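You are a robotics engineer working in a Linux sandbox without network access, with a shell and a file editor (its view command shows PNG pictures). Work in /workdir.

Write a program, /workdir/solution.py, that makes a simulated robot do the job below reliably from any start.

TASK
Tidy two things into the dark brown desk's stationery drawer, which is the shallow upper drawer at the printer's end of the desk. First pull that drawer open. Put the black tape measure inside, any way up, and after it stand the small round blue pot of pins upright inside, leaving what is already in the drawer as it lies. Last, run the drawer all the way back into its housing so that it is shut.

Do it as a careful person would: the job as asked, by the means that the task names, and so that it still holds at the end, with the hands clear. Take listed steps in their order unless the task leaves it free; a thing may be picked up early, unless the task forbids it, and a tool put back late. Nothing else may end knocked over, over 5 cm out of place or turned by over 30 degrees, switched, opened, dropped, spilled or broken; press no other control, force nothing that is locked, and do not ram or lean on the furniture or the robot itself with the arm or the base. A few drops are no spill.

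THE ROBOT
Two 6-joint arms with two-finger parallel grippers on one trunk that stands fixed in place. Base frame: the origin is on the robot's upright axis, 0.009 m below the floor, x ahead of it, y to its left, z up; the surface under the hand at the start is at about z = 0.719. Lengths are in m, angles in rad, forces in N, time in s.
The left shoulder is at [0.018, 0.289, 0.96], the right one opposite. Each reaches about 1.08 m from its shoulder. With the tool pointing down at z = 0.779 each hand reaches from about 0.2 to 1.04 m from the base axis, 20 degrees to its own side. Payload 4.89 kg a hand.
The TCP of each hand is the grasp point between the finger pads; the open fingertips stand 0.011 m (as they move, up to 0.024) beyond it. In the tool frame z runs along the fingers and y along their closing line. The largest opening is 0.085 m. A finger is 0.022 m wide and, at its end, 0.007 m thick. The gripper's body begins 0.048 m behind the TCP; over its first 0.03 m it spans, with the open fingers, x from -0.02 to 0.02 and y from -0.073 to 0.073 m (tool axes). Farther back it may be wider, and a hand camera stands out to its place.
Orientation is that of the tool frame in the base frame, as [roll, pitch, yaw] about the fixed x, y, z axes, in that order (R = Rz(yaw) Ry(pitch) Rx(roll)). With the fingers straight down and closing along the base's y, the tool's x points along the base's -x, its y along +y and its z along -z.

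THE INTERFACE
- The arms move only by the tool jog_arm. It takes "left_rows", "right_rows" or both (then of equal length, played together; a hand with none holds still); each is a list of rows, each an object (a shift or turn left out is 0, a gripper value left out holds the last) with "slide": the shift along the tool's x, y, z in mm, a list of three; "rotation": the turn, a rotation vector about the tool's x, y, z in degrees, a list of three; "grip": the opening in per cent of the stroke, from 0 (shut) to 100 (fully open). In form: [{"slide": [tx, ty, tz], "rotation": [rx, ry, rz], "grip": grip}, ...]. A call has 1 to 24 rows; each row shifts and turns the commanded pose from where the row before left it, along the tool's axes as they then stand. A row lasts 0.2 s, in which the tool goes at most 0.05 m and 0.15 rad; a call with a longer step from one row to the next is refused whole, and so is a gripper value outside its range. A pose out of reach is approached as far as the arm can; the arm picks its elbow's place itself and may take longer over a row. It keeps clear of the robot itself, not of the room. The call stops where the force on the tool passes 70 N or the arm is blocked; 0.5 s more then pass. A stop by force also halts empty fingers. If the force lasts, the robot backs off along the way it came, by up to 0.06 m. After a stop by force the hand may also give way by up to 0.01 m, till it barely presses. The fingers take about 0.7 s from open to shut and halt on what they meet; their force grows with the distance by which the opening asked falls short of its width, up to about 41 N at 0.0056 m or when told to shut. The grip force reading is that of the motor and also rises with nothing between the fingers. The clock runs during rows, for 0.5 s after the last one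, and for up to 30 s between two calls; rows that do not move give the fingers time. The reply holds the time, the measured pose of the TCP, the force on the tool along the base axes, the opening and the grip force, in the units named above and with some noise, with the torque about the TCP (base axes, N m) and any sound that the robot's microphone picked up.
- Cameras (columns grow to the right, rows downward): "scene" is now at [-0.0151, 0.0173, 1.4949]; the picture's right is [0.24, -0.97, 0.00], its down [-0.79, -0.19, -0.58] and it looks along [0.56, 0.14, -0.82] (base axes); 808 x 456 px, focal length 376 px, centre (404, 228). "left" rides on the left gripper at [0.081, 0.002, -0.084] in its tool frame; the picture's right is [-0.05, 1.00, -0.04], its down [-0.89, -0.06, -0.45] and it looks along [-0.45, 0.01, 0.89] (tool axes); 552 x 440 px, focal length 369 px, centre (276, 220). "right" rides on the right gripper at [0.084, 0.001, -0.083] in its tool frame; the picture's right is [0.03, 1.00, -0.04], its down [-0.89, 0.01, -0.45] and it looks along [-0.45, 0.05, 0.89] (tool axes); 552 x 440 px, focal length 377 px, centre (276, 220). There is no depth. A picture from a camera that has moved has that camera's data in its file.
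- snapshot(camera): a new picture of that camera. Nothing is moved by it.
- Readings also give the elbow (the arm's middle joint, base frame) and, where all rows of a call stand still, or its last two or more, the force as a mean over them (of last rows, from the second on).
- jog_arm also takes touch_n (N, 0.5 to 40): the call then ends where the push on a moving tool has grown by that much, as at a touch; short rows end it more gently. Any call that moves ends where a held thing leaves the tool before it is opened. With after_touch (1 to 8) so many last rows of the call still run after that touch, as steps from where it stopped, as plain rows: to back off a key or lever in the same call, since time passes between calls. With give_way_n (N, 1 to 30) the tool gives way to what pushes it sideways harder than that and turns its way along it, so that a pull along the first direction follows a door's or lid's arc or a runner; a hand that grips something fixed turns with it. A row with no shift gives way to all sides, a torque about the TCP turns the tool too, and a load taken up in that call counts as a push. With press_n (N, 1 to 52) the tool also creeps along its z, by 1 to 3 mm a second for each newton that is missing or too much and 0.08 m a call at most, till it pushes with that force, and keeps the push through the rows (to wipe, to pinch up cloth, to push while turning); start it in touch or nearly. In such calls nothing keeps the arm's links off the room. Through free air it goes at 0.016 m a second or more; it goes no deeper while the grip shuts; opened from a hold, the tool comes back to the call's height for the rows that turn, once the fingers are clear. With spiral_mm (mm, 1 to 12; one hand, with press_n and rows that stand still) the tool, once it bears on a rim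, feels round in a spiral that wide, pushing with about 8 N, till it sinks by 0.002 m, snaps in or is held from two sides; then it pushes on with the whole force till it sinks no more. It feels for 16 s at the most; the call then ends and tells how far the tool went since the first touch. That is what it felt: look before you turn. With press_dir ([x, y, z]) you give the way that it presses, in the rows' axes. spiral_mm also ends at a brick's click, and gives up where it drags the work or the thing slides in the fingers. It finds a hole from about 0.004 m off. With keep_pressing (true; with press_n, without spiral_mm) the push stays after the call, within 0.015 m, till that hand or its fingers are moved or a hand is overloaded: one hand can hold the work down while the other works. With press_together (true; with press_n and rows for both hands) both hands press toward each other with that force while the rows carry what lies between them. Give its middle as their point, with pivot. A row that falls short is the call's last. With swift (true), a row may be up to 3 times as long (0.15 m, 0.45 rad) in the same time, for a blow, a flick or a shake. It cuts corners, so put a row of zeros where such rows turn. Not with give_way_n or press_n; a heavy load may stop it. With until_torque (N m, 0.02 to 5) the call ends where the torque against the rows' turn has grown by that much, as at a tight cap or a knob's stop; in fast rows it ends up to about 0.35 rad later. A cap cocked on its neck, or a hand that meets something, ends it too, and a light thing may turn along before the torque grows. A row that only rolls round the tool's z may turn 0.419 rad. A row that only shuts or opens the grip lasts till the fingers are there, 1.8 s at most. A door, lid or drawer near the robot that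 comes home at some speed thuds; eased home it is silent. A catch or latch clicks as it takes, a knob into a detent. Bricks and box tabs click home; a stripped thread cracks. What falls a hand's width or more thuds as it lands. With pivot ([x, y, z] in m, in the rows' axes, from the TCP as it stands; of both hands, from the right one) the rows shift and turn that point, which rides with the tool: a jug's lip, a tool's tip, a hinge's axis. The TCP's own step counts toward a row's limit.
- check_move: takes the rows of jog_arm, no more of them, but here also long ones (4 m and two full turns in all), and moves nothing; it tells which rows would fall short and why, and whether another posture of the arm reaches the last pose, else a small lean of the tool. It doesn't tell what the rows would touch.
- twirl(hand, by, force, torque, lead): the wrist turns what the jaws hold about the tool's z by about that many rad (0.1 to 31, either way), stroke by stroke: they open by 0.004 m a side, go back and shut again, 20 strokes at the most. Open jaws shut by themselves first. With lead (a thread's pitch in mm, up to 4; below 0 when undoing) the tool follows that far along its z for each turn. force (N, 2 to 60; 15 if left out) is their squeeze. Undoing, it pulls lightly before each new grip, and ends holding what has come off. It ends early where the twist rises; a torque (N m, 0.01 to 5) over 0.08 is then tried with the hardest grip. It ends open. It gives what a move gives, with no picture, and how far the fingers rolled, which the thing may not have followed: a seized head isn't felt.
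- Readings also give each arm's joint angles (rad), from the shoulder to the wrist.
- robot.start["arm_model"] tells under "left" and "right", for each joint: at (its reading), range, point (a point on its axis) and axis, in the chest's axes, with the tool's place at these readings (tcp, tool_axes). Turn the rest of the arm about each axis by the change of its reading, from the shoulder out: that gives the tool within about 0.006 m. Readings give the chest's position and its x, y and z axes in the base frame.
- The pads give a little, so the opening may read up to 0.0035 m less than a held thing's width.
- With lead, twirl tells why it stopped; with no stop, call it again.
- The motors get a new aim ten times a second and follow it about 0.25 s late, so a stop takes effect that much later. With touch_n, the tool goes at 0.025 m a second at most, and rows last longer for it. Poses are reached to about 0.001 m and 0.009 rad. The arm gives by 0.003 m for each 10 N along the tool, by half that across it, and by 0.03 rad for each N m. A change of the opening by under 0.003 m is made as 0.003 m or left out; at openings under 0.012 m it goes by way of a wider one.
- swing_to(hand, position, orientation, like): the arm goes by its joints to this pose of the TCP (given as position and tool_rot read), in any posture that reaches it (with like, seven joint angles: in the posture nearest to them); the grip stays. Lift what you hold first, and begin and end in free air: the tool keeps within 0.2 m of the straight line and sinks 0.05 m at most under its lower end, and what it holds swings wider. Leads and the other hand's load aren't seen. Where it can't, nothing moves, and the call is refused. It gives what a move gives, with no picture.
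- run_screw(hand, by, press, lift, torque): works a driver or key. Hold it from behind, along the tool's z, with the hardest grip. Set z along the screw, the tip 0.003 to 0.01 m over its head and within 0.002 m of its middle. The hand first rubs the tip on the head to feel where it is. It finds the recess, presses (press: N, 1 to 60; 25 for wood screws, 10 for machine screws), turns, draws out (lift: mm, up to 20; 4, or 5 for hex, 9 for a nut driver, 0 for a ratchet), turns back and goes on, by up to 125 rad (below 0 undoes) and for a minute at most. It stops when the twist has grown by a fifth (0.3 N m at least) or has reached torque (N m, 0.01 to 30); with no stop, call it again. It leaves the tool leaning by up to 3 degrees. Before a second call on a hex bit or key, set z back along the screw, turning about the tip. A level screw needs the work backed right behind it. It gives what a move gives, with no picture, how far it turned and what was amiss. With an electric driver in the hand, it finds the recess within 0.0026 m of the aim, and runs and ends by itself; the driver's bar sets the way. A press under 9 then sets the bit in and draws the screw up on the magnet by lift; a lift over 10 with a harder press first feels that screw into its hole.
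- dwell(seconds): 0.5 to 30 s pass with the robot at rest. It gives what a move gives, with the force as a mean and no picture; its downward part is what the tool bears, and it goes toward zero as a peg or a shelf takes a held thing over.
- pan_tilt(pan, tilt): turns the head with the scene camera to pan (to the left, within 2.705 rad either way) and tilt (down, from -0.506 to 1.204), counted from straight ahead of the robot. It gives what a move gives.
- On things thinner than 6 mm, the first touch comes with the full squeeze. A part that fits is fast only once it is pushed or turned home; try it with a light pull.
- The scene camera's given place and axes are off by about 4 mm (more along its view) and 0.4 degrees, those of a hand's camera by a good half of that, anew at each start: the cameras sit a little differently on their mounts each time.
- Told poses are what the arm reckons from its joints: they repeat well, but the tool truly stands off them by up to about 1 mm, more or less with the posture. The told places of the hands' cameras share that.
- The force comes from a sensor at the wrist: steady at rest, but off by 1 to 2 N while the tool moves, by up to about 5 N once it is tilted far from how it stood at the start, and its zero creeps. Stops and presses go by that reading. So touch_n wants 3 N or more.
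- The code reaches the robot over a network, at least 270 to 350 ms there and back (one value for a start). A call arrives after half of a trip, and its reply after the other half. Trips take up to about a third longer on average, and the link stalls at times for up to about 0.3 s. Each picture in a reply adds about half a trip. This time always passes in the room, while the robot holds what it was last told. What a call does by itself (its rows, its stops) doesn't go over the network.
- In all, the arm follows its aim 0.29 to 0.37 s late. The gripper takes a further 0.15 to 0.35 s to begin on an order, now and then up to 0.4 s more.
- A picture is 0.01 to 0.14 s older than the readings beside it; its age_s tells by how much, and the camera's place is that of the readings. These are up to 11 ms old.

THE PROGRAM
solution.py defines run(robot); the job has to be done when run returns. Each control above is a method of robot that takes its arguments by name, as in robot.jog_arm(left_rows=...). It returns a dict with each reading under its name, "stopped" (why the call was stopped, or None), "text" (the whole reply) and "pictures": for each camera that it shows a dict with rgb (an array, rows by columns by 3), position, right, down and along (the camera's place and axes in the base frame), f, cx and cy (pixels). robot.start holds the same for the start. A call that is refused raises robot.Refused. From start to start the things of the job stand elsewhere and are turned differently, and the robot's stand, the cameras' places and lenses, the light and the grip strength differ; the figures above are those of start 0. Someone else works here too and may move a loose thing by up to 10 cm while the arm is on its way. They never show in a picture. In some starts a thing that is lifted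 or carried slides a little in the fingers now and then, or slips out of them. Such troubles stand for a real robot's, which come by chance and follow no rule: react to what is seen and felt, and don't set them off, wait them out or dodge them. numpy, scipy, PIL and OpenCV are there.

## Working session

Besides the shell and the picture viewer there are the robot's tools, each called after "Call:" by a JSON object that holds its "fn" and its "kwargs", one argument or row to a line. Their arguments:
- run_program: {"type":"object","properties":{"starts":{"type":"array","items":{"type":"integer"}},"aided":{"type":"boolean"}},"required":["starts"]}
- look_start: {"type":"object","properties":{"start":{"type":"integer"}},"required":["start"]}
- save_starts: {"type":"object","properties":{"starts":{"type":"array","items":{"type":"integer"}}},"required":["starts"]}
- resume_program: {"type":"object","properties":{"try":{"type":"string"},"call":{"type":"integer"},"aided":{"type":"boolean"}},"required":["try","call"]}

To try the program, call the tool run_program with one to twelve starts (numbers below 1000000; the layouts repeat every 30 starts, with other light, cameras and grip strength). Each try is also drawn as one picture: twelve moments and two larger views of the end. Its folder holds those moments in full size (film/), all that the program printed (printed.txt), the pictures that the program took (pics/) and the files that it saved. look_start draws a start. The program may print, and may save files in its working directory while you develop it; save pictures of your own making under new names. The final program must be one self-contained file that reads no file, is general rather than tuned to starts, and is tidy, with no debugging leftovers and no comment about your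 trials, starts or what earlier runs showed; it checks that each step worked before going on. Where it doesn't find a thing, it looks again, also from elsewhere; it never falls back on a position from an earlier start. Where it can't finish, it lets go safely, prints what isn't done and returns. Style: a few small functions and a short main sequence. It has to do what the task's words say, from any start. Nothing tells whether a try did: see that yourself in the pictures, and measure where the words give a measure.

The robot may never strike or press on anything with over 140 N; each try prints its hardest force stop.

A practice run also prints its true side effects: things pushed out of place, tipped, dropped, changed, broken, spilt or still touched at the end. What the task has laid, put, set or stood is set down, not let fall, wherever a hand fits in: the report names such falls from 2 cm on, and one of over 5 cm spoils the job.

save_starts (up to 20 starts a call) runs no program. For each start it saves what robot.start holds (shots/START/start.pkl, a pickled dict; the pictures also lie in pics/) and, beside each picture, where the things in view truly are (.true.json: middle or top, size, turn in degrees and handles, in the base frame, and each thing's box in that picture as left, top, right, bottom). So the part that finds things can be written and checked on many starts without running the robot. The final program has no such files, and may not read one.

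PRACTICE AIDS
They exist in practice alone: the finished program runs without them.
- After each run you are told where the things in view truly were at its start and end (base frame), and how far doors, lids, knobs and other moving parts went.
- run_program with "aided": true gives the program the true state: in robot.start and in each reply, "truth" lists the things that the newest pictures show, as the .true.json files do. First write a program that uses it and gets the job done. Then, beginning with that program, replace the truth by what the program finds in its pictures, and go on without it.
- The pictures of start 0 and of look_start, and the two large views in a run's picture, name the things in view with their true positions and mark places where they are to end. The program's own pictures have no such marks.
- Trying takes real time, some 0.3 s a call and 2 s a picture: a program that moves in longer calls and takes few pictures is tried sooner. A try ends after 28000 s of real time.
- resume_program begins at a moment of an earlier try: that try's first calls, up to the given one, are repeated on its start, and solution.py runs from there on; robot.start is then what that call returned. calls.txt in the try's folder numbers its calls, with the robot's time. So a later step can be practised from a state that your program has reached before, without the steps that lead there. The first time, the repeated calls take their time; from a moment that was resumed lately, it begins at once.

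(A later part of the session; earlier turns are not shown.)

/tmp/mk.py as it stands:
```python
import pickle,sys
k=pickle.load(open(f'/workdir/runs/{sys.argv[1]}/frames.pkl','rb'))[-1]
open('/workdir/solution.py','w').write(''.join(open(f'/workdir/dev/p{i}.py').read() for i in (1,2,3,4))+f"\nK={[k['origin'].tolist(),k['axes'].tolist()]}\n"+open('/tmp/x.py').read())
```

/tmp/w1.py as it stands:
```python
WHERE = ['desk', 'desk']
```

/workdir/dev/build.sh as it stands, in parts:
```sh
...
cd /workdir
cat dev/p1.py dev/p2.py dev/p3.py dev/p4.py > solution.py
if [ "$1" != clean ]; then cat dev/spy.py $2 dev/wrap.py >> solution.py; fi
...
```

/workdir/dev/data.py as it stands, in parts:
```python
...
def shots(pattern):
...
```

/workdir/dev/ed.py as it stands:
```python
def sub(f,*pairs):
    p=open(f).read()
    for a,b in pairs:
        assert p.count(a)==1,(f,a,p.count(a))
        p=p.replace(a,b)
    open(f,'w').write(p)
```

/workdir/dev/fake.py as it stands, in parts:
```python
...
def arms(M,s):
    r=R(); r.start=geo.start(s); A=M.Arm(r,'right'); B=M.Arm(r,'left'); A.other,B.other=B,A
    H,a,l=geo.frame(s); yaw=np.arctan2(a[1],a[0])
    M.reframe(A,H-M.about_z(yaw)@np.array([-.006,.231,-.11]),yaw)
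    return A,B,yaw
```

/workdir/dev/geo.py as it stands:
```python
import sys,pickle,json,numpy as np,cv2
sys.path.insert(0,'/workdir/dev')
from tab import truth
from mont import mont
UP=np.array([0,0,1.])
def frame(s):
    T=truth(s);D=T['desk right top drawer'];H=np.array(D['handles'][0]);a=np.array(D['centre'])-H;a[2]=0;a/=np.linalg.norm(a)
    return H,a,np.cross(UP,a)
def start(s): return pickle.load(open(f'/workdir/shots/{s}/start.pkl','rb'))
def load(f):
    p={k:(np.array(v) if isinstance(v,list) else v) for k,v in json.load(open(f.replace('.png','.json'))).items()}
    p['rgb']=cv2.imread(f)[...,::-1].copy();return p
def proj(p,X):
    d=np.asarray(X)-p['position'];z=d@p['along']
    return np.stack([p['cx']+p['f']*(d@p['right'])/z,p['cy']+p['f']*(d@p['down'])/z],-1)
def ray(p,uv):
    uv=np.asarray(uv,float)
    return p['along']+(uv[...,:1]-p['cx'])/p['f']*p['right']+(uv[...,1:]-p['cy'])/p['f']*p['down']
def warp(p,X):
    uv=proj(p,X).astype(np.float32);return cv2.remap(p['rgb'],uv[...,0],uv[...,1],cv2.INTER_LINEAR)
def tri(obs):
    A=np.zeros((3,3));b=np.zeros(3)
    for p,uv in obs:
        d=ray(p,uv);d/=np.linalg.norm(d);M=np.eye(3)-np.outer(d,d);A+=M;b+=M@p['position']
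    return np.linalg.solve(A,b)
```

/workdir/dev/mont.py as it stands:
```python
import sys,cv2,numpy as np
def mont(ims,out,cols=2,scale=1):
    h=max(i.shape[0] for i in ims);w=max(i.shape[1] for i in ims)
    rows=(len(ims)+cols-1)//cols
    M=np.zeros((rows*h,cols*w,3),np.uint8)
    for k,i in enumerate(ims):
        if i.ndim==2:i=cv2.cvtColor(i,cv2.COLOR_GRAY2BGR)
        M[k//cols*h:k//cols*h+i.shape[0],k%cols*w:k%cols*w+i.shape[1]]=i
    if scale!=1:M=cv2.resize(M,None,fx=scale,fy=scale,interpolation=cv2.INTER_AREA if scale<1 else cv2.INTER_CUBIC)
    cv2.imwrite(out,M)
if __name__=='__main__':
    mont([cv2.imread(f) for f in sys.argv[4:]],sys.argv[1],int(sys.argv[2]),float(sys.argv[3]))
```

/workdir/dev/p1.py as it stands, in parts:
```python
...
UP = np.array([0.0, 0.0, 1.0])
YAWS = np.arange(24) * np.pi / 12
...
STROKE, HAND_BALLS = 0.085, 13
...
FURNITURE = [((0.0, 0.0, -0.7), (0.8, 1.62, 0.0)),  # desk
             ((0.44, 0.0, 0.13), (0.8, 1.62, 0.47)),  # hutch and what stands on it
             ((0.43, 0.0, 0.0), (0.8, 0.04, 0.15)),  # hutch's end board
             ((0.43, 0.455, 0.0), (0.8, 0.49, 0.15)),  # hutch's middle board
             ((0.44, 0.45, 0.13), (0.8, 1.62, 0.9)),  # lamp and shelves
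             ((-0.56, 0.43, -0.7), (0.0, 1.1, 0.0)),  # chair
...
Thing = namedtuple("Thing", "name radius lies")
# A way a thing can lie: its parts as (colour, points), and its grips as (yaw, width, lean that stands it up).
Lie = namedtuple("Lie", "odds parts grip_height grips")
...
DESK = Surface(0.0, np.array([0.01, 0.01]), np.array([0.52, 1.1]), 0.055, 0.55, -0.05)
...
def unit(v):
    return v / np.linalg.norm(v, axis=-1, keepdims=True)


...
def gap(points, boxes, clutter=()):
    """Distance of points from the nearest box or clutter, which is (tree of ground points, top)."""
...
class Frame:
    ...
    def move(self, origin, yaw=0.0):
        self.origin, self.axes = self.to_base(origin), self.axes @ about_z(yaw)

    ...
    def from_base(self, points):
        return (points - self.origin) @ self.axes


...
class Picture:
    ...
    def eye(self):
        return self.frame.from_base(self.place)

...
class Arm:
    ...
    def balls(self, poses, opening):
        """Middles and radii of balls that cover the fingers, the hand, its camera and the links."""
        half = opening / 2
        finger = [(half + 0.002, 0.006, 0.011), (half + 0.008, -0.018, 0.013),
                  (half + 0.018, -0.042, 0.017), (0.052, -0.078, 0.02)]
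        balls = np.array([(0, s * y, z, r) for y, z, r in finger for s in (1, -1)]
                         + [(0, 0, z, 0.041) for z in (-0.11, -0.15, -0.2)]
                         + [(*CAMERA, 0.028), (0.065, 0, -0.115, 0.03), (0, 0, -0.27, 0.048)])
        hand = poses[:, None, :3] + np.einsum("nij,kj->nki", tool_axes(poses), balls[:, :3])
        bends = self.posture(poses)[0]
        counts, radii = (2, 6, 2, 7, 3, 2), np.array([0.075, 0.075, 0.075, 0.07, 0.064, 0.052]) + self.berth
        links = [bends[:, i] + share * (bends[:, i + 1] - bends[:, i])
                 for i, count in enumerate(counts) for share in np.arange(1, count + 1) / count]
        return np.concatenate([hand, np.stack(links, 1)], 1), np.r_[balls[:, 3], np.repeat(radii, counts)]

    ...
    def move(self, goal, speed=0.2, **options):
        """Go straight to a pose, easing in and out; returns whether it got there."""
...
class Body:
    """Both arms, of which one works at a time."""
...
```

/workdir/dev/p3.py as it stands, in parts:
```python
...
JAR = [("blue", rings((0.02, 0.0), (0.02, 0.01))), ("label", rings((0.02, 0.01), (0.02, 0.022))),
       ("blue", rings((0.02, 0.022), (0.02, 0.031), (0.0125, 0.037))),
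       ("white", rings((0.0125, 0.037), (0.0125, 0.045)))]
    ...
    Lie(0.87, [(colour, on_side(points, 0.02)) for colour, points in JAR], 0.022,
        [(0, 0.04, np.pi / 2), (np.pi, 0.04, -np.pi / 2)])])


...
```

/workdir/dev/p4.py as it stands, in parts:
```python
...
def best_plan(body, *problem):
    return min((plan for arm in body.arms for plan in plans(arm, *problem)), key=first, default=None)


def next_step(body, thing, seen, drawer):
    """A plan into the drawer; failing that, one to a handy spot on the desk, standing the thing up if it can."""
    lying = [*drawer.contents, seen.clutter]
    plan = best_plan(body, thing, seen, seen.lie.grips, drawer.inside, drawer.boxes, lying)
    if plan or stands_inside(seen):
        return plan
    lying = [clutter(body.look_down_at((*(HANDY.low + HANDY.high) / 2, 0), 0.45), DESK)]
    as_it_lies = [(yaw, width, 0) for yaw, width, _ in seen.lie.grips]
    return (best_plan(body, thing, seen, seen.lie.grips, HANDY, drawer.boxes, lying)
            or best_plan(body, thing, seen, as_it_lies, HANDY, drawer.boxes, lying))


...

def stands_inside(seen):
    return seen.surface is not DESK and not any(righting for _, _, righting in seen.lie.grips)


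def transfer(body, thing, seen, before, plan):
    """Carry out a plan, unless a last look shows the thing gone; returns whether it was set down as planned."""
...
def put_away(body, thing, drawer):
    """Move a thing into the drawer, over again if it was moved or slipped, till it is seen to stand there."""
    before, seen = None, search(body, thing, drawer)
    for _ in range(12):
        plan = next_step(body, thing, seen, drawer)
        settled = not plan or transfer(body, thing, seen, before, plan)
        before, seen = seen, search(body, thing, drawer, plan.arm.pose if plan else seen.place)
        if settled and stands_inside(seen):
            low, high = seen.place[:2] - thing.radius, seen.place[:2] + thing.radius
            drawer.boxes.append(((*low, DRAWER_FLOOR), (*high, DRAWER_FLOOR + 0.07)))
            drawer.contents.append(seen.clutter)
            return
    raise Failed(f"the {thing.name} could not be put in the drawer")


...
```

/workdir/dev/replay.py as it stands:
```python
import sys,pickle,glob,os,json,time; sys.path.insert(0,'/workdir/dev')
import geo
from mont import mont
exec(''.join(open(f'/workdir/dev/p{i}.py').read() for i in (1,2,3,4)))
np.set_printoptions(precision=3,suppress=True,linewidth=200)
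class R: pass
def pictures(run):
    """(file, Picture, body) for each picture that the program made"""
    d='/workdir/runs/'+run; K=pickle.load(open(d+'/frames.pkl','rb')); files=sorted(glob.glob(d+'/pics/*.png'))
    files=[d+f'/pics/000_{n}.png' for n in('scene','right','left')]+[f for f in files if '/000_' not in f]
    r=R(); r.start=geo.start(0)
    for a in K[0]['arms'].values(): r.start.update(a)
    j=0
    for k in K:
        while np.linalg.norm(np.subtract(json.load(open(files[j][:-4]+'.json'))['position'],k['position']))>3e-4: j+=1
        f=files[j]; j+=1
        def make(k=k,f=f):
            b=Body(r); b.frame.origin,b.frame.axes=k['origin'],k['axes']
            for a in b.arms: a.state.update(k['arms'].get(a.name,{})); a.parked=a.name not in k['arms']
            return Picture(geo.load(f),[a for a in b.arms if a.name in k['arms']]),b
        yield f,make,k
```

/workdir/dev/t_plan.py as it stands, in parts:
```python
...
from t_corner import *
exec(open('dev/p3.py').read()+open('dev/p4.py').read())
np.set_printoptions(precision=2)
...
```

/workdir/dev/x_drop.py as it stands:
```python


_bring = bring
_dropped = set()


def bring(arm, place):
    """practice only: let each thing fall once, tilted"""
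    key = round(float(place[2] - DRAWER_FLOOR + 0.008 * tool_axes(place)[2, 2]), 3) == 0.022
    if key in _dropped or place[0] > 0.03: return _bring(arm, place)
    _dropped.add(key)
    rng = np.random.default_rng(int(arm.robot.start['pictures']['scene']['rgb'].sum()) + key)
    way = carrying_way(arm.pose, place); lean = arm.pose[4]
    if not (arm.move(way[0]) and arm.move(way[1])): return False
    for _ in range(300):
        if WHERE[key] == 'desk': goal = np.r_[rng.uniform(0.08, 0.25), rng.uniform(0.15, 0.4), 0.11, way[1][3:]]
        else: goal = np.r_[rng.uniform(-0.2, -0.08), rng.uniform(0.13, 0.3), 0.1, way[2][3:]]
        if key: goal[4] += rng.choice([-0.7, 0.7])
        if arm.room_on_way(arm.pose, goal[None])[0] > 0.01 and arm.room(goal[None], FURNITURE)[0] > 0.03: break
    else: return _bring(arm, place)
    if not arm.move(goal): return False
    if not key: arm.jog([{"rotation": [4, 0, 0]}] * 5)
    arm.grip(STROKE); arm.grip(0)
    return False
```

View /tmp/m.png

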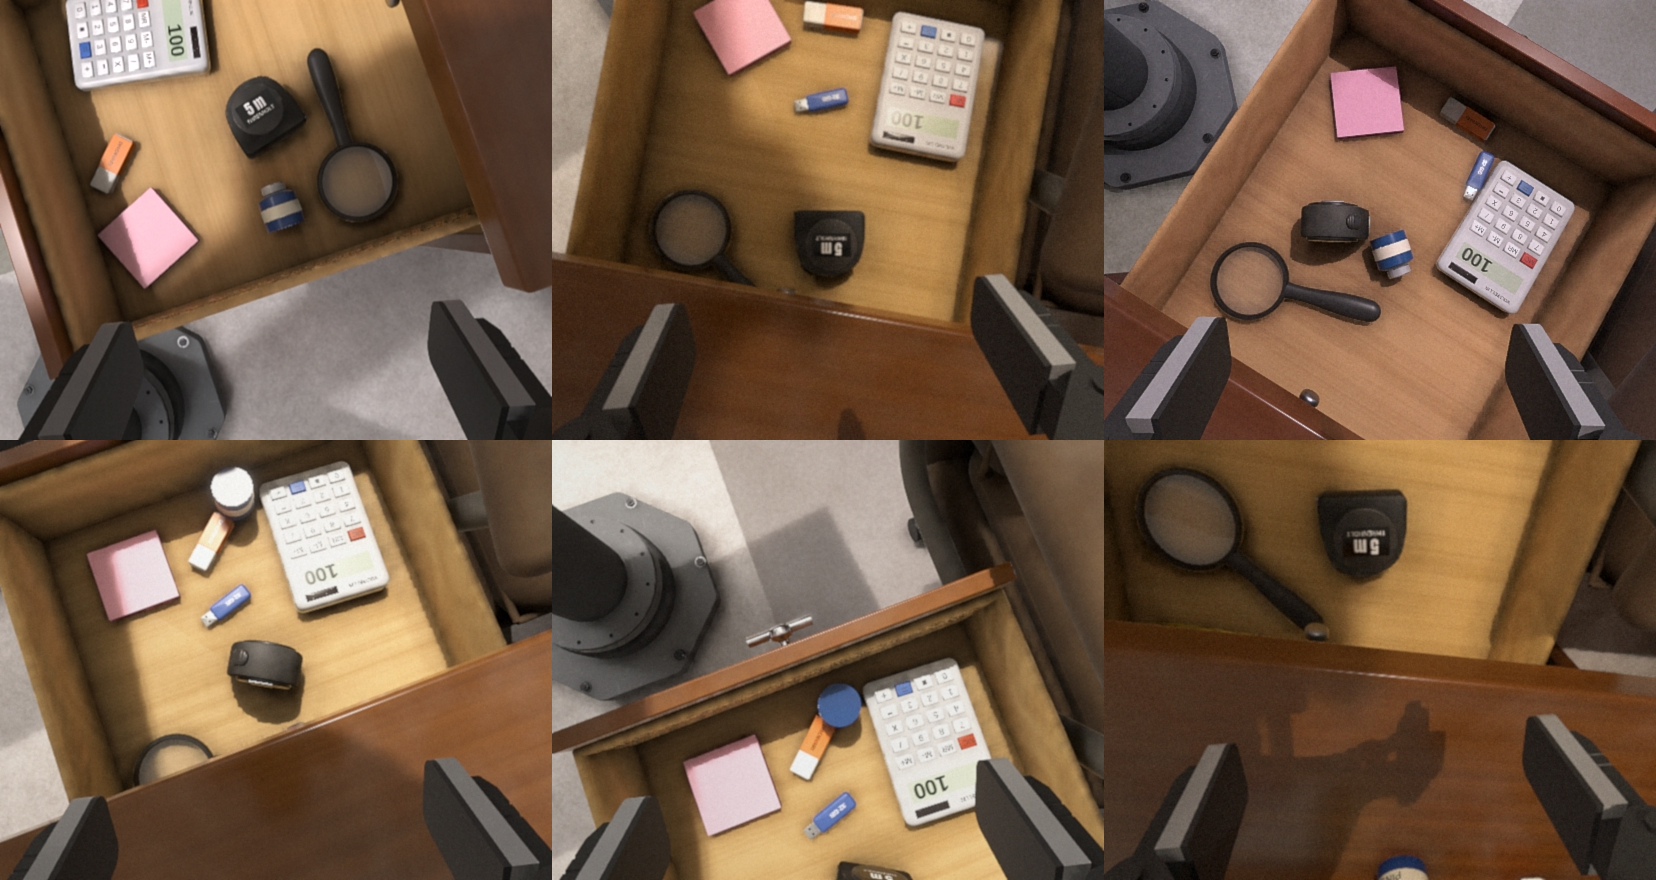

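```bash
cd /workdir && grep "## take False" runs/033_start2/log.txt | head -3; grep -B8 -A8 "## take False" runs/033_start88/log.txt | cut -c1-200; cat > /tmp/a.py <<'E'
import sys; sys.path.insert(0,'/workdir/dev')
from replay import *
P=list(pictures('033_start2'))
pic,b=P[-3][1](); arm=b.arms[0]; F=b.frame
pose=arm.pose.copy(); pose[:3]=F.from_base(np.array([0.6935,-0.176,0.6253])); print(pose)
m,r=arm.balls(pose[None],0.085)
for a,c in list(zip(m[0],r))[:14]: print(a,c, round(gap(a,FURNITURE)-c,4))
def tri(obs):
    M=np.zeros((3,3)); v=np.zeros(3)
    for i,px in obs:
        d=geo.load(P[i][0]); A=np.array([d['right'],d['down'],d['along']]); r=unit(np.r_[(np.array(px)-[d['cx'],d['cy']])/d['f'],1]@A)
        Q=np.eye(3)-np.outer(r,r); M+=Q; v+=Q@d['position']
    return F.from_base(np.linalg.solve(M,v))
for i,p in enumerate(P[:12]): print(i,p[0])
mont([cv2.imread(P[i][0]) for i in (8,9)],'/tmp/m.png',2)
E
python3 /tmp/a.py; python3 -c "
import json
for t in json.load(open('/workdir/runs/033_start2/shots.json'))[-1]['truth'].values():
    if 'slide' in t['name'] or 'top drawer' in t['name']: print(t)"
```

```text
## take False right [-0.04   0.253 -0.155  0.127  0.1  ] 0.07
## take False right [-0.041  0.256 -0.155  0.236  0.1  ] 0.07
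## take False right [-0.04   0.255 -0.155  0.199  0.1  ] 0.07
## spot pot of pins desk (0.93, 0, array([0.08 , 0.248, 5.06 ])) true [0.078 0.25  0.023] yaw 32.0 tilt 0 err [ 2.036 -1.602]
  175.2 r grip<take<transfer 1 p[0.7509, -0.1694, 0.8322] F[-0.9, 0.5, 0.8] w0.0683 g0.0   
  179.6 r move<take<transfer 4 p[0.751, -0.1692, 0.7468] F[-0.3, -0.3, 1.0] w0.0683 g0.1   
  181.6 r grip<take<transfer 1 p[0.751, -0.1692, 0.7467] F[-0.7, -0.4, 0.8] w0.0 g29.4   
  183.7 r grip<withdraw<take 1 p[0.751, -0.1692, 0.7467] F[-0.6, -0.5, 1.0] w0.0675 g0.0   
  185.9 r move<withdraw<take 6 p[0.7509, -0.1694, 0.8072] F[-1.0, 0.1, 0.6] w0.0675 g0.0   
  187.1 r move<rise<withdraw 1 p[0.7509, -0.1694, 0.8313] F[-0.6, 0.2, 0.4] w0.0675 g0.2   
  188.8 r grip<withdraw<take 1 p[0.751, -0.1695, 0.8316] F[-0.6, -0.7, -0.3] w0.0853 g0.0   
## take False right [0.074 0.249 0.03  0.666 0.   ] 0.04
  191.8 r move<look_down_at<search 9 p[0.7908, -0.2029, 1.0556] F[-0.7, -0.2, 1.1] w0.0853 g0.0   
  snap 18 look_down_at<search<put_away 
## spot pot of pins desk (0.84, 0, array([0.058, 0.174, 5.302])) true [0.058 0.176 0.023] yaw 32.0 tilt 0 err [ 0.764 -1.861]
  195.9 r move<look_down_at<search 9 p[0.684, -0.1739, 0.8648] F[-0.4, -1.0, 0.9] w0.0853 g0.0   
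  snap 19 look_down_at<search<put_away 
## spot pot of pins desk (0.92, 0, array([0.059, 0.174, 5.321])) true [0.058 0.176 0.023] yaw 32.0 tilt 0 err [ 1.19  -1.639]
  201.1 r move<travel<transfer 6 p[0.6761, -0.1603, 0.8321] F[-0.2, -0.2, 0.5] w0.0853 g0.2   
  snap 20 transfer<put_away 
[-0.041  0.255 -0.086  0.21   0.105]
[-0.049  0.298 -0.092] 0.011 0.0384
[-0.031  0.211 -0.092] 0.011 0.0199
[-0.053  0.304 -0.068] 0.013 0.0401
[-0.032  0.205 -0.068] 0.013 0.0191
[-0.058  0.313 -0.044] 0.017 0.0407
[-0.032  0.195 -0.044] 0.017 0.0155
[-0.06   0.304 -0.008] 0.02 0.0396
[-0.038  0.202 -0.008] 0.02 0.0179
[-0.052  0.252  0.023] 0.041 0.0161
[-0.056  0.251  0.063] 0.041 0.0435
[-0.061  0.25   0.113] 0.041 0.0875
[-0.13   0.236 -0.011] 0.028 0.1021
[-0.116  0.239  0.022] 0.03 0.0878
[-0.068  0.249  0.183] 0.048 0.1469
0 /workdir/runs/033_start2/pics/000_scene.png
1 /workdir/runs/033_start2/pics/000_right.png
2 /workdir/runs/033_start2/pics/000_left.png
3 /workdir/runs/033_start2/pics/004_right.png
4 /workdir/runs/033_start2/pics/005_left.png
5 /workdir/runs/033_start2/pics/007_scene.png
6 /workdir/runs/033_start2/pics/010_right.png
7 /workdir/runs/033_start2/pics/012_right.png
8 /workdir/runs/033_start2/pics/015_right.png
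9 /workdir/runs/033_start2/pics/017_right.png
10 /workdir/runs/033_start2/pics/029_right.png
11 /workdir/runs/033_start2/pics/032_right.png
{'name': 'desk right top drawer', 'centre': [0.609, -0.115, 0.56], 'handles': [[0.464, 0.063, 0.603]], 'moves': 'slides', 'axis': [-0.63, 0.78, 0.0], 'now': 0.3658, 'shut_open': [0.0, 0.38]}
{'name': 'desk right writing slide', 'centre': [0.859, -0.421, 0.664], 'handles': [[0.701, -0.227, 0.664]], 'moves': 'slides', 'axis': [-0.63, 0.78, 0.0], 'now': 0.0, 'shut_open': [0.0, 0.3]}
{'name': 'inside of the desk right top drawer', 'top': [0.644, -0.158, 0.534], 'size': [0.358, 0.482], 'yaw': -141.0}
```

View /tmp/m.png

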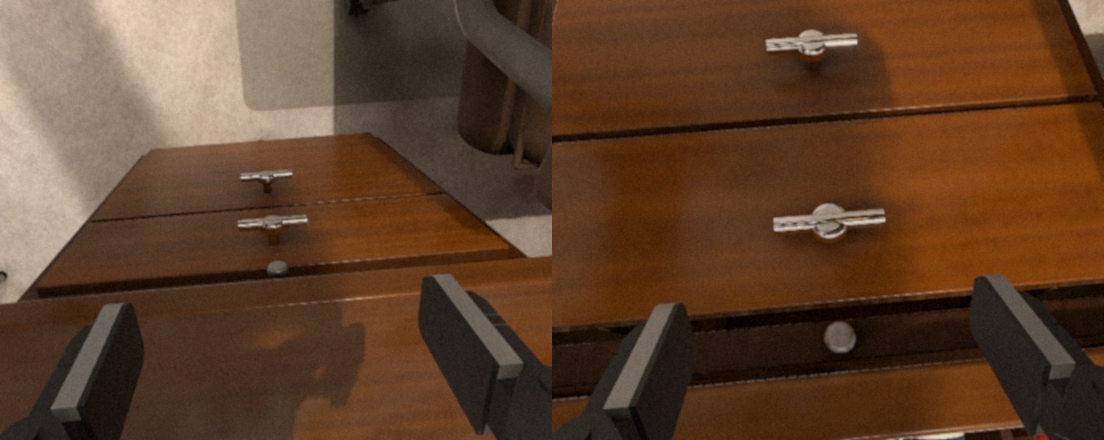

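```bash
cd /workdir && cat > /tmp/x.py <<'E'
def run(robot):
    np.set_printoptions(precision=4,suppress=True,linewidth=200)
    b=Body(robot); b.frame.origin,b.frame.axes=map(np.array,K)
    arm=b.arms[0]
    for yaw,x0 in ((0,-.085),(0.785,-.1),(1.571,-.11),(2.356,-.14),(3.14,-.15)):
        out=[]
        arm.move(np.r_[x0,0.2,0.05,yaw,0])
        for z in (-0.01,-0.05,-0.07,-0.095,-0.13):
            arm.move(np.r_[x0,0.2,z,yaw,0])
            arm.move(np.r_[0.0,0.2,z,yaw,0],speed=0.02,touch_n=3.5)
            p=arm.pose; m,r=arm.balls(p[None],STROKE)
            out.append((z,round(p[0],4),round((gap(m[0],FURNITURE[:1])-r).min(),4)))
            arm.move(np.r_[x0,0.2,z,yaw,0])
        arm.move(np.r_[-.15,0.2,0.05,yaw,0])
        print(yaw,*[f'{z} x{x} model{g};' for z,x,g in out])
E
python3 /tmp/mk.py 033_start2; sed -n 20,26p runs/033_start2/calls.txt
```

```text
20 43.7 s jog_arm
21 46.2 s jog_arm
22 49.9 s jog_arm
23 50.2 s snapshot
24 52.6 s jog_arm
25 52.9 s snapshot
26 57.5 s jog_arm
```

Call:
{"fn": "resume_program", "kwargs": {
  "try": "033_start2",
  "call": 23,
  "aided": true
}}

```text
start 2: the program ran to its end; ended at 304 s after 94 calls; force stops 0; side effects: none; picture: runs/034_start2/film.png
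truly, at the start (base frame, m): desk right top drawer middle [0.84, -0.398, 0.56], slid to 0.0 (shut 0.0, open 0.38); tape measure middle [1.006, -0.464, 0.747], turned -85.0 degrees; pot of pins middle [0.884, -0.317, 0.736], turned -99.0 degrees
truly, at the end (base frame, m): desk right top drawer middle [0.609, -0.115, 0.56], slid to 0.3653 (shut 0.0, open 0.38); tape measure middle [1.006, -0.464, 0.747], turned -85.0 degrees; inside of the desk right top drawer top [0.644, -0.158, 0.534], turned -141.0 degrees; pot of pins middle [0.884, -0.317, 0.736], turned -99.0 degrees; usb stick middle [0.578, -0.086, 0.539], turned -118.0 degrees; magnifying glass middle [0.631, -0.223, 0.543], turned -140.0 degrees; sticky notes middle [0.465, -0.1, 0.539], turned -101.0 degrees; eraser middle [0.518, -0.018, 0.54], turned -138.0 degrees; calculator middle [0.641, 0.01, 0.544], turned -142.0 degrees; ruler middle [0.759, -0.308, 0.536], turned -144.0 degrees; desk right writing slide middle [0.859, -0.421, 0.664], slid to -0.0 (shut 0.0, open 0.3); wire spool middle [0.996, -0.266, 0.738], turned -51.0 degrees
truly, parts that move: desk right top drawer slides from 0 (shut) to 380 (open) mm: 0 at the start, 0 to 365.3 on the way, 365.3 at the end; desk right writing slide slides from 0 (shut) to 300 (open) mm: 0 at the start, 0 to 0 on the way, -0 at the end; desk right file drawer slides from 0 (shut) to 400 (open) mm: 0 at the start, 0 to 0 on the way, 0 at the end
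0 -0.01 x-0.011 model-0.0001; -0.05 x-0.0171 model-0.0003; -0.07 x-0.02 model0.0006; -0.095 x-0.0529 model0.0143; -0.13 x-0.0524 model0.0122;
0.785 -0.01 x-0.0444 model-0.0011; -0.05 x-0.0605 model0.0009; -0.07 x-0.0609 model0.0013; -0.095 x-0.0589 model-0.0011; -0.13 x-0.0482 model-0.0114;
1.571 -0.01 x-0.0559 model-0.0033; -0.05 x-0.0742 model-0.0033; -0.07 x-0.0743 model-0.0032; -0.095 x-0.0706 model-0.0069; -0.13 x-0.0523 model-0.0197;
2.356 -0.01 x-0.0446 model-0.0012; -0.05 x-0.0606 model0.0007; -0.07 x-0.0607 model-0.0143; -0.095 x-0.0742 model-0.0122; -0.13 x-0.0762 model-0.0101;
3.14 -0.01 x-0.011 model-0.0002; -0.05 x-0.0177 model0.0004; -0.07 x-0.0196 model-0.0141; -0.095 x-0.0932 model-0.0178; -0.13 x-0.0966 model-0.0142;
```

```bash
cd /workdir && cat > /tmp/e.py <<'E'
import sys; sys.path.insert(0,'dev')
from ed import sub
sub('dev/p1.py',
("[(0, 0, z, 0.041) for z in (-0.11, -0.15, -0.2)]","[(0, 0, z, 0.055) for z in (-0.105, -0.145, -0.19)]"))
sub('dev/p3.py',
('''        [(0, 0.04, np.pi / 2), (np.pi, 0.04, -np.pi / 2)])])
''','''        [(0, 0.04, np.pi / 2), (np.pi, 0.04, -np.pi / 2)]),
    Lie(0.8, [(colour, 0.045 * UP - points) for colour, points in JAR[::-1]], 0.026,
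        [(yaw, 0.04, righting) for yaw in YAWS for righting in (np.pi / 2, -np.pi / 2)])])
'''))
sub('dev/p1.py',('lean that stands it up','lean that turns it toward upright'))
sub('dev/p4.py',
('''    """A plan into the drawer; failing that, one to a handy spot on the desk, standing the thing up if it can."""
    lying = [*drawer.contents, seen.clutter]
    plan = best_plan(body, thing, seen, seen.lie.grips, drawer.inside, drawer.boxes, lying)
    if plan or stands_inside(seen):
        return plan
''','''    """A plan into the drawer; for a thing that is awkward to reach or needs righting, to a handy spot on the desk."""
    if not fallen_over(seen):
        lying = [*drawer.contents, seen.clutter]
        plan = best_plan(body, thing, seen, seen.lie.grips, drawer.inside, drawer.boxes, lying)
        if plan or seen.surface is drawer.inside:
            return plan
'''),
('''def stands_inside(seen):
    return seen.surface is not DESK and not any(righting for _, _, righting in seen.lie.grips)


''',''),
('''def next_step(''','''def fallen_over(seen):
    return any(righting for _, _, righting in seen.lie.grips)


def next_step('''),
('if settled and stands_inside(seen):','if settled and seen.surface is drawer.inside and not fallen_over(seen):'))
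E
python3 /tmp/e.py; (python3 dev/t_plan.py > /tmp/plans.txt 2>&1 &); sed -i 's/rng.choice(\[-0.7, 0.7\])/rng.choice([-1.0, 1.0])/' dev/x_drop.py; dev/build.sh spy "dev/x_drop.py /tmp/w1.py"
```

```text
978 solution.py
```

Call:
{"fn": "run_program", "kwargs": {
  "starts": [2,33,88,93,6,23],
  "aided": true
}}

```text
start 2: the program ran to its end; ended at 437 s after 177 calls; force stops 0; side effects: none; picture: runs/035_start2/film.png
truly, at the start (base frame, m): desk right top drawer middle [0.84, -0.398, 0.56], slid to 0.0 (shut 0.0, open 0.38); tape measure middle [1.006, -0.464, 0.747], turned -85.0 degrees; pot of pins middle [0.884, -0.317, 0.736], turned -99.0 degrees
truly, at the end (base frame, m): desk right top drawer middle [0.84, -0.398, 0.56], slid to -0.0 (shut 0.0, open 0.38); tape measure middle [0.835, -0.44, 0.568], turned -66.0 degrees; pot of pins middle [0.949, -0.386, 0.557], turned -32.0 degrees; sticky notes middle [0.696, -0.383, 0.539], turned -101.0 degrees; desk right writing slide middle [0.859, -0.421, 0.664], slid to 0.0 (shut 0.0, open 0.3); wire spool middle [0.996, -0.266, 0.738], turned -51.0 degrees; calculator middle [0.872, -0.273, 0.544], turned -142.0 degrees
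truly, parts that move: desk right top drawer slides from 0 (shut) to 380 (open) mm: 0 at the start, 0 to 360.2 on the way, -0 at the end; desk right writing slide slides from 0 (shut) to 300 (open) mm: 0 at the start, 0 to 0 on the way, 0 at the end; desk right file drawer slides from 0 (shut) to 400 (open) mm: 0 at the start, 0 to 0 on the way, 0 at the end; stapler arm turns from 0 (shut) to 9 (open) degrees: -0 at the start, -0 to -0 on the way, -0 at the end; desk lamp power switch turns from 0 (shut) to 18 (open) degrees: -0 at the start, -0 to -0 on the way, -0 at the end; printer power switch turns from 0 (shut) to 18 (open) degrees: -0 at the start, -0 to -0 on the way, -0 at the end
Done: both things are in the drawer, and it is shut. take:1r carry:0 take:1r carry:1 take:0r take:1r carry:0 take:1r carry:0 take:1r carry:1 take:1r carry:1 44 pics

start 33: the program ran to its end; ended at 271 s after 102 calls; force stops 0; side effects: none; picture: runs/035_start33/film.png
truly, at the start (base frame, m): desk right top drawer middle [0.9, 0.252, 0.561], slid to 0.0 (shut 0.0, open 0.38); tape measure middle [1.036, 0.695, 0.748], turned -144.0 degrees; pot of pins middle [1.025, 0.401, 0.737], turned -44.0 degrees; office chair seat middle [0.272, 0.845, 0.748], turned to -0.0 degrees (shut 0.0, open 360.0)
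truly, at the end (base frame, m): desk right top drawer middle [0.9, 0.252, 0.561], slid to 0.0 (shut 0.0, open 0.38); tape measure middle [0.923, 0.227, 0.569], turned -127.0 degrees; pot of pins middle [0.866, 0.123, 0.558], turned -138.0 degrees; eraser middle [0.779, 0.256, 0.541], turned -55.0 degrees; sticky notes middle [0.776, 0.165, 0.54], turned -96.0 degrees; desk right writing slide middle [0.93, 0.248, 0.665], slid to 0.0 (shut 0.0, open 0.3); calculator middle [0.827, 0.362, 0.545], turned -100.0 degrees; usb stick middle [0.848, 0.237, 0.54], turned -79.0 degrees
truly, parts that move: desk right top drawer slides from 0 (shut) to 380 (open) mm: 0 at the start, 0 to 306.5 on the way, 0 at the end; office chair seat turns from 0 (shut) to 360 (open) degrees: -0 at the start, -0 to -0 on the way, -0 at the end; desk right writing slide slides from 0 (shut) to 300 (open) mm: 0 at the start, 0 to 0 on the way, 0 at the end; desk right file drawer slides from 0 (shut) to 400 (open) mm: 0 at the start, 0 to 0 on the way, 0 at the end; stapler arm turns from 0 (shut) to 9 (open) degrees: -0 at the start, -0 to -0 on the way, -0 at the end; desk lamp power switch turns from 0 (shut) to 18 (open) degrees: -0 at the start, -0 to -0 on the way, -0 at the end
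Done: both things are in the drawer, and it is shut. take:1l carry:1 take:1l carry:1 23 pics

start 88: the program ran to its end; ended at 446 s after 152 calls; force stops 0; side effects: none; picture: runs/035_start88/film.png
truly, at the start (base frame, m): desk right top drawer middle [0.743, -0.319, 0.564], slid to 0.0 (shut 0.0, open 0.38); tape measure middle [1.067, -0.329, 0.751], turned 72.0 degrees; pot of pins middle [0.752, -0.173, 0.74], turned 32.0 degrees; copy holder middle [0.672, -0.627, 1.021], turned -176.0 degrees; stapler arm middle [0.725, -0.595, 0.758], turned to -0.0 degrees (shut 0.0, open 9.0); desk right writing slide middle [0.745, -0.349, 0.668], slid to 0.0 (shut 0.0, open 0.3); stapler middle [0.726, -0.596, 0.733], turned 146.0 degrees
truly, at the end (base frame, m): desk right top drawer middle [0.743, -0.319, 0.564], slid to -0.0 (shut 0.0, open 0.38); desk right writing slide middle [0.745, -0.349, 0.668], slid to 0.0 (shut 0.0, open 0.3)
truly, parts that move: desk right top drawer slides from 0 (shut) to 380 (open) mm: 0 at the start, 0 to 366 on the way, -0 at the end; stapler arm turns from 0 (shut) to 9 (open) degrees: -0 at the start, -0 to -0 on the way, -0 at the end; desk right writing slide slides from 0 (shut) to 300 (open) mm: 0 at the start, 0 to 0 on the way, 0 at the end; desk right file drawer slides from 0 (shut) to 400 (open) mm: -0 at the start, -0 to -0 on the way, -0 at the end; printer power switch turns from 0 (shut) to 18 (open) degrees: -0 at the start, -0 to -0 on the way, -0 at the end
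Done: both things are in the drawer, and it is shut. take:1r carry:0 take:1l carry:1 take:1l carry:1 37 pics

start 93: the program ran to its end; ended at 287 s after 114 calls; force stops 0; side effects: none; picture: runs/035_start93/film.png
truly, at the start (base frame, m): desk right top drawer middle [0.9, 0.252, 0.561], slid to 0.0 (shut 0.0, open 0.38); tape measure middle [1.036, 0.695, 0.747], turned -144.0 degrees; pot of pins middle [1.025, 0.401, 0.736], turned -44.0 degrees
truly, at the end (base frame, m): desk right top drawer middle [0.9, 0.252, 0.561], slid to 0.0 (shut 0.0, open 0.38); tape measure middle [0.932, 0.247, 0.568], turned -142.0 degrees; pot of pins middle [0.874, 0.134, 0.557], turned -83.0 degrees; eraser middle [0.777, 0.256, 0.541], turned -55.0 degrees; sticky notes middle [0.775, 0.165, 0.54], turned -96.0 degrees; desk right writing slide middle [0.93, 0.248, 0.665], slid to 0.0 (shut 0.0, open 0.3); calculator middle [0.826, 0.362, 0.545], turned -100.0 degrees; usb stick middle [0.847, 0.237, 0.539], turned -79.0 degrees
truly, parts that move: desk right top drawer slides from 0 (shut) to 380 (open) mm: 0 at the start, 0 to 333.8 on the way, 0 at the end; desk right writing slide slides from 0 (shut) to 300 (open) mm: 0 at the start, 0 to 0 on the way, 0 at the end; desk right file drawer slides from 0 (shut) to 400 (open) mm: 0 at the start, 0 to 0 on the way, 0 at the end; stapler arm turns from 0 (shut) to 9 (open) degrees: -0 at the start, -0 to -0 on the way, -0 at the end; desk lamp head turns from -20 (shut) to 30 (open) degrees: 0.3 at the start, 0.3 to 0.3 on the way, 0.3 at the end
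Done: both things are in the drawer, and it is shut. take:1l carry:1 take:1l carry:1 24 pics

start 6: the program ran to its end; ended at 353 s after 140 calls; force stops 0; side effects: none; picture: runs/035_start6/film.png
truly, at the start (base frame, m): desk right top drawer middle [0.854, -0.396, 0.565], slid to 0.0 (shut 0.0, open 0.38); tape measure middle [0.944, -0.313, 0.751], turned -23.0 degrees; pot of pins middle [0.851, -0.157, 0.74], turned 23.0 degrees; desk right writing slide middle [0.872, -0.419, 0.669], slid to 0.0 (shut 0.0, open 0.3)
truly, at the end (base frame, m): desk right top drawer middle [0.854, -0.396, 0.565], slid to 0.0 (shut 0.0, open 0.38); tape measure middle [0.979, -0.395, 0.572], turned -5.0 degrees; pot of pins middle [0.846, -0.445, 0.561], turned 9.0 degrees; desk right writing slide middle [0.872, -0.419, 0.669], slid to 0.0 (shut 0.0, open 0.3); usb stick middle [0.801, -0.365, 0.543], turned -116.0 degrees; calculator middle [0.891, -0.272, 0.549], turned -152.0 degrees; wire spool middle [1.047, -0.232, 0.743], turned -51.0 degrees
truly, parts that move: desk right top drawer slides from 0 (shut) to 380 (open) mm: 0 at the start, 0 to 365.6 on the way, 0 at the end; desk right writing slide slides from 0 (shut) to 300 (open) mm: 0 at the start, 0 to 0 on the way, 0 at the end; desk right file drawer slides from 0 (shut) to 400 (open) mm: 0 at the start, 0 to 0 on the way, 0 at the end; stapler arm turns from 0 (shut) to 9 (open) degrees: -0 at the start, -0 to -0 on the way, -0 at the end
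Done: both things are in the drawer, and it is shut. take:1r carry:0 take:1r carry:1 take:1r carry:0 take:1r carry:1 take:1r carry:1 33 pics

start 23: the program ran to its end; ended at 254 s after 97 calls; force stops 0; side effects: none; picture: runs/035_start23/film.png
truly, at the start (base frame, m): desk right top drawer middle [0.665, -0.317, 0.55], slid to 0.0 (shut 0.0, open 0.38); tape measure middle [1.078, -0.358, 0.736], turned -29.0 degrees; pot of pins middle [0.862, -0.341, 0.725], turned 125.0 degrees; copy holder middle [0.596, -0.626, 1.007], turned -175.0 degrees; stapler arm middle [0.65, -0.635, 0.744], turned to -0.0 degrees (shut 0.0, open 9.0); stapler middle [0.652, -0.635, 0.719], turned 155.0 degrees; file folder middle [0.773, -0.766, 0.98], turned -175.0 degrees; file folder middle [0.796, -0.764, 0.986], turned -175.0 degrees; file folder middle [0.819, -0.762, 0.985], turned -175.0 degrees; computer mouse middle [0.878, -0.642, 0.722], turned 164.0 degrees; file folder middle [0.842, -0.76, 0.984], turned -175.0 degrees; file folder middle [0.865, -0.758, 0.985], turned -175.0 degrees; file folder middle [0.887, -0.756, 0.985], turned -175.0 degrees
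truly, at the end (base frame, m): desk right top drawer middle [0.665, -0.317, 0.55], slid to 0.0 (shut 0.0, open 0.38); tape measure middle [0.68, -0.361, 0.557], turned -84.0 degrees; desk right writing slide middle [0.668, -0.347, 0.654], slid to 0.0 (shut 0.0, open 0.3)
truly, parts that move: desk right top drawer slides from 0 (shut) to 380 (open) mm: 0 at the start, 0 to 364 on the way, 0 at the end; stapler arm turns from 0 (shut) to 9 (open) degrees: -0 at the start, -0 to -0 on the way, -0 at the end; desk right writing slide slides from 0 (shut) to 300 (open) mm: 0 at the start, 0 to 0 on the way, 0 at the end; desk right file drawer slides from 0 (shut) to 400 (open) mm: 0 at the start, 0 to 0 on the way, 0 at the end
Done: both things are in the drawer, and it is shut. take:1r carry:1 take:1r carry:1 22 pics
```

```bash
cd /workdir && python3 dev/rep.py 035 | cut -c1-420 | grep -v shut_drawer;  grep -c . /tmp/plans.txt; grep "NOPLAN\|STAGE" /tmp/plans.txt; grep "spot tape" runs/035_start88/log.txt | cut -c1-150
```

```text
035_start2 corr[ 0.04 -0.03  0.06] ex[0.84, 0.78] bar[(-2, 0.82), (-2, 0.81)] w0.0696 g23 F11/12 tb4
     T- T- T- T- T- T- T.79 T.88 T.79 [T r l0.4 w0.055] <F> T.85 T.87 T.9 [T r l0.2 w0.035] <T> Td.79 Td.77 P.87 P.94 P.94 [F r l0.1 w0.040] P.9 P.94 P.93 [T r l0.1 w0.040] <F> P.9L P.89L P.92L [T r l-0.7 w0.040] <F> P.85L P.85L P.89L [T r l-0.7 w0.040] <T> P.9 P.93 P.94 [T r l0.1 w0.040] <T> Pd.91 Pd.89
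    !  111.2 r move<bring<carry 11 p[0.9158, -0.4167, 0.8261] F[0.0, -0.4, 0.9] w0.0 g18.5 stopped in row 5 (right hand): the held thing left the tool; the commanded pose is now the measured one 
    !  287.1 r move<bring<bring 11 p[0.6832, -0.3445, 0.8273] F[0.3, 0.5, 0.6] w0.0259 g1.2 stopped in row 11 (right hand): the held thing left the tool; the commanded pose is now the measured one 
035_start6 corr[ 0.03 -0.01  0.01] ex[0.79] bar[(0, 0.8), (0, 0.81)] w0.0697 g36 F17/18 tb4
     T.8 T.87 T.85 [T r l0.1 w0.035] <F> T.86 T.88 T.86 [T r l0.1 w0.035] <T> Td.93 Td.84 P- P- P- P.83 P.9 P.85 [T r l0.0 w0.040] <F> P.84L P.91L P.86L [T r l0.5 w0.040] <T> P.87 P.9 P.87 [T r l0.0 w0.040] <T> Pd.78 Pd.79
    !  82.3 r move<bring<carry 3 p[0.942, -0.3133, 0.8319] F[0.5, -0.3, -0.9] w0.0216 g0.0 stopped in row 3 (right hand): the held thing left the tool; the commanded pose is now the measured one 
035_start23 corr[ 0.03 -0.03  0.09] ex[0.82] bar[(0, 0.8), (-1, 0.81)] w0.0695 g42 F16/16 tb4
     T- T.82 T.92 T.93 [T r l0.6 w0.035] <T> Td.8 Td.79 P- P.85 P.88 P.69 [T r l-0.1 w0.040] <T> Pd.85 Pd.86
035_start33 corr[ 0.09 -0.03  0.15] ex[0.83, 0.77] bar[(5, 0.77), (4, 0.77)] w0.0696 g39 F14/14 tb4
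     T- T.88 T.91 T.85 [T l l0.6 w0.035] <T> Td.81 Td.83 P- P.84 P.87 P.88 [T l l0.3 w0.040] <T> Pd.86 Pd.85
035_start88 corr[ 0.02 -0.01  0.08] ex[0.9] bar[(-2, 0.79), (-2, 0.8)] w0.0691 g36 F10/10 tb4
     T- T.93 T.88 T.73 T- T- T.68 T- Td- T- T- T- T- Td- T.73 T.71 T.72 [T r l0.5 w0.070] <F> T.82L T.82L T.82L [T l l-0.3 w0.070] <T> Td.88L Td.85L P.74 P.88 P.89 [T l l0.1 w0.040] <T> Pd.88 Pd.85
    !  101.4 r move<travel<transfer 20 p[1.0049, -0.3068, 0.8677] F[-0.6, 0.2, 1.0] w0.0853 g0.0 ['stopped right hand out of reach, approached as far as the arm can: row 9 (row 9: joint 3 at its end (1 is at the shoulder); short by 0.00
    !  175.0 r move<look_down_at<search 24 p[0.9331, -0.2307, 1.0333] F[-1.2, -0.2, 1.7] w0.0853 g0.0 ['stopped right hand out of reach, approached as far as the arm can: row 8 (row 8: joint 3 at its end (1 is at the shoulder); short by
035_start93 corr[ 0.06 -0.02  0.1 ] ex[0.87, 0.79] bar[(0, 0.83), (-185, 0.85), (-309, 0.85), (0, 0.8)] w0.0293 g21 F1/19 tb8
     T- T.89 T.91 T.9 [T l l-0.6 w0.035] <T> Td.82 Td.81 P.88 P.77 P.92 [T l l0.3 w0.040] <T> Pd.88 Pd.88
    !  51.2 r move<run_drawer<open_drawer 22 p[0.4592, 0.2999, 0.6116] F[-0.6, 0.6, 0.1] w0.0319 g2.0 stopped in row 15 (right hand): the held thing left the tool; the commanded pose is now the measured one 
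    !  66.0 r move<run_drawer<open_drawer 10 p[0.3384, 0.3168, 0.6096] F[-0.2, -0.3, -0.1] w0.0293 g2.1 stopped in row 10 (right hand): the held thing left the tool; the commanded pose is now the measured one 
    !  70.9 r move<find_bar<run_drawer 4 p[0.3137, 0.3115, 0.7153] F[-0.4, 0.3, 0.1] w0.0851 g0.0 ['stopped right hand out of reach, approached as far as the arm can: row 3 (row 3: the arm would meet the other arm; short by 0.004 m and 
0
## spot tape measure desk None true [0.258 0.552 0.034] yaw 72.0 tilt 1 err 
## spot tape measure desk (0.93, 0, array([0.255, 0.553, 2.768])) true [0.258 0.552 0.034] yaw 72.0 tilt 1 err [-2.78   0.919]
## spot tape measure desk (0.88, 0, array([0.254, 0.553, 2.747])) true [0.258 0.552 0.034] yaw 72.0 tilt 1 err [-3.675  0.344]
## spot tape measure desk (0.73, 0, array([0.258, 0.556, 2.896])) true [0.258 0.552 0.034] yaw 72.0 tilt 1 err [-0.137  3.63 ]
## spot tape measure desk None true [0.258 0.552 0.034] yaw 72.0 tilt 1 err 
## spot tape measure desk None true [0.258 0.552 0.034] yaw 72.0 tilt 1 err 
## spot tape measure desk (0.68, 0, array([0.26 , 0.553, 2.663])) true [0.258 0.552 0.034] yaw 72.0 tilt 1 err [2.29  0.763]
## spot tape measure desk None true [0.258 0.552 0.034] yaw 72.0 tilt 1 err 
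## spot tape measure drawer None true [0.258 0.552 0.034] yaw 72.0 tilt 1 err 
## spot tape measure desk None true [0.258 0.552 0.034] yaw 72.0 tilt 1 err 
## spot tape measure desk None true [0.258 0.552 0.034] yaw 72.0 tilt 1 err 
## spot tape measure desk None true [0.258 0.552 0.034] yaw 72.0 tilt 1 err 
## spot tape measure desk None true [0.258 0.552 0.034] yaw 72.0 tilt 1 err 
## spot tape measure drawer None true [0.258 0.552 0.034] yaw 72.0 tilt 1 err 
## spot tape measure desk (0.73, 0, array([0.259, 0.557, 2.83 ])) true [0.258 0.552 0.034] yaw 72.0 tilt 1 err [1.02  4.176]
## spot tape measure desk (0.71, 0, array([0.26 , 0.556, 2.769])) true [0.258 0.552 0.034] yaw 72.0 tilt 1 err [2.23  3.102]
## spot tape measure desk (0.72, 0, array([0.26 , 0.554, 2.737])) true [0.258 0.552 0.034] yaw 72.0 tilt 1 err [2.135 1.348]
## spot tape measure desk (0.82, 1, array([0.23 , 0.11 , 5.954])) true [0.227 0.109 0.016] yaw 77.0 tilt 90 err [3.277 0.787]
## spot tape measure desk (0.82, 1, array([ 0.229,  0.114, -0.301])) true [0.227 0.109 0.016] yaw 77.0 tilt 90 err [1.773 4.159]
## spot tape measure desk (0.82, 1, array([0.229, 0.113, 5.982])) true [0.227 0.109 0.016] yaw 77.0 tilt 90 err [2.016 3.608]
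## spot tape measure drawer (0.88, 1, array([-0.121,  0.165, -0.293])) true [-0.125  0.161 -0.163] yaw 80.0 tilt 90 err [3.91  3.872]
## spot tape measure drawer (0.85, 1, array([-0.123,  0.165,  6.027])) true [-0.125  0.161 -0.163] yaw 80.0 tilt 90 err [2.018 4.378]
```

```bash
cd /workdir && grep -n -B4 -A12 " 101.4 " runs/035_start88/log.txt | cut -c1-280; python3 - <<'E'
import sys,glob,cv2; sys.path.insert(0,'dev')
from mont import mont
A=[f for f in sorted(glob.glob('runs/035_start88/pics/*.png')) if '/000_' not in f][8:20]
B=[f for f in sorted(glob.glob('runs/035_start2/pics/*.png')) if '/000_' not in f][9:17]
ims=[]
for f in A+B:
    im=cv2.resize(cv2.imread(f),None,fx=.6,fy=.6,interpolation=cv2.INTER_AREA); cv2.putText(im,f[14:16]+' '+f.split('/')[-1],(2,14),0,.5,(0,255,0)); ims.append(im)
mont(ims,'/tmp/m.png',5)
E
```

```text
39-## spot tape measure desk (0.93, 0, array([0.255, 0.553, 2.768])) true [0.258 0.552 0.034] yaw 72.0 tilt 1 err [-2.78   0.919]
40-  92.2 r move<look_down_at<search 8 p[1.0405, -0.2968, 0.861] F[-1.4, 0.1, 1.0] w0.0853 g0.2   
41-  snap 11 look_down_at<search<put_away 
42-## spot tape measure desk (0.88, 0, array([0.254, 0.553, 2.747])) true [0.258 0.552 0.034] yaw 72.0 tilt 1 err [-3.675  0.344]
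43:  101.4 r move<travel<transfer 20 p[1.0049, -0.3068, 0.8677] F[-0.6, 0.2, 1.0] w0.0853 g0.0  ['stopped right hand out of reach, approached as far as the arm can: row 9 (row 9: joint 3 at its end (1 is at the shoulder); short by 0.002 m and 0.052 rad)'] 
44-  107.5 r move<park<use 24 p[0.509, -0.35, 1.3572] F[-0.6, 0.0, 0.6] w0.0853 g0.0   
45-  109.9 r move<park<use 7 p[0.4357, -0.3563, 1.4301] F[-0.4, 0.5, 0.0] w0.0853 g0.1   
46-  115.7 l move<look_down_at<search 24 p[0.7617, -0.0626, 1.1219] F[1.7, 0.2, 0.5] w0.0853 g0.0   
47-  119.1 l move<look_down_at<search 12 p[0.8945, -0.1622, 1.0148] F[2.4, 1.4, -0.4] w0.0853 g0.1   
48-  snap 12 look_down_at<search<put_away 
49-## spot tape measure desk (0.73, 0, array([0.258, 0.556, 2.896])) true [0.258 0.552 0.034] yaw 72.0 tilt 1 err [-0.137  3.63 ]
50-  126.2 l move<park<use 24 p[0.5147, 0.1203, 1.3221] F[-0.4, 0.5, 0.6] w0.0853 g0.1   
51-  129.6 l move<park<use 12 p[0.3819, 0.2187, 1.4301] F[0.7, 0.4, 0.2] w0.0853 g0.1   
52-  135.4 r move<look_down_at<search 24 p[0.9314, -0.3152, 0.9221] F[-1.0, 0.6, 0.9] w0.0853 g0.1   
53-  137.8 r move<look_down_at<search 7 p[1.0054, -0.3093, 0.8463] F[-0.3, -0.3, 0.9] w0.0853 g0.0   
54-  snap 13 look_down_at<search<put_away 
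55-## spot tape measure desk None true [0.258 0.552 0.034] yaw 72.0 tilt 1 err 
```

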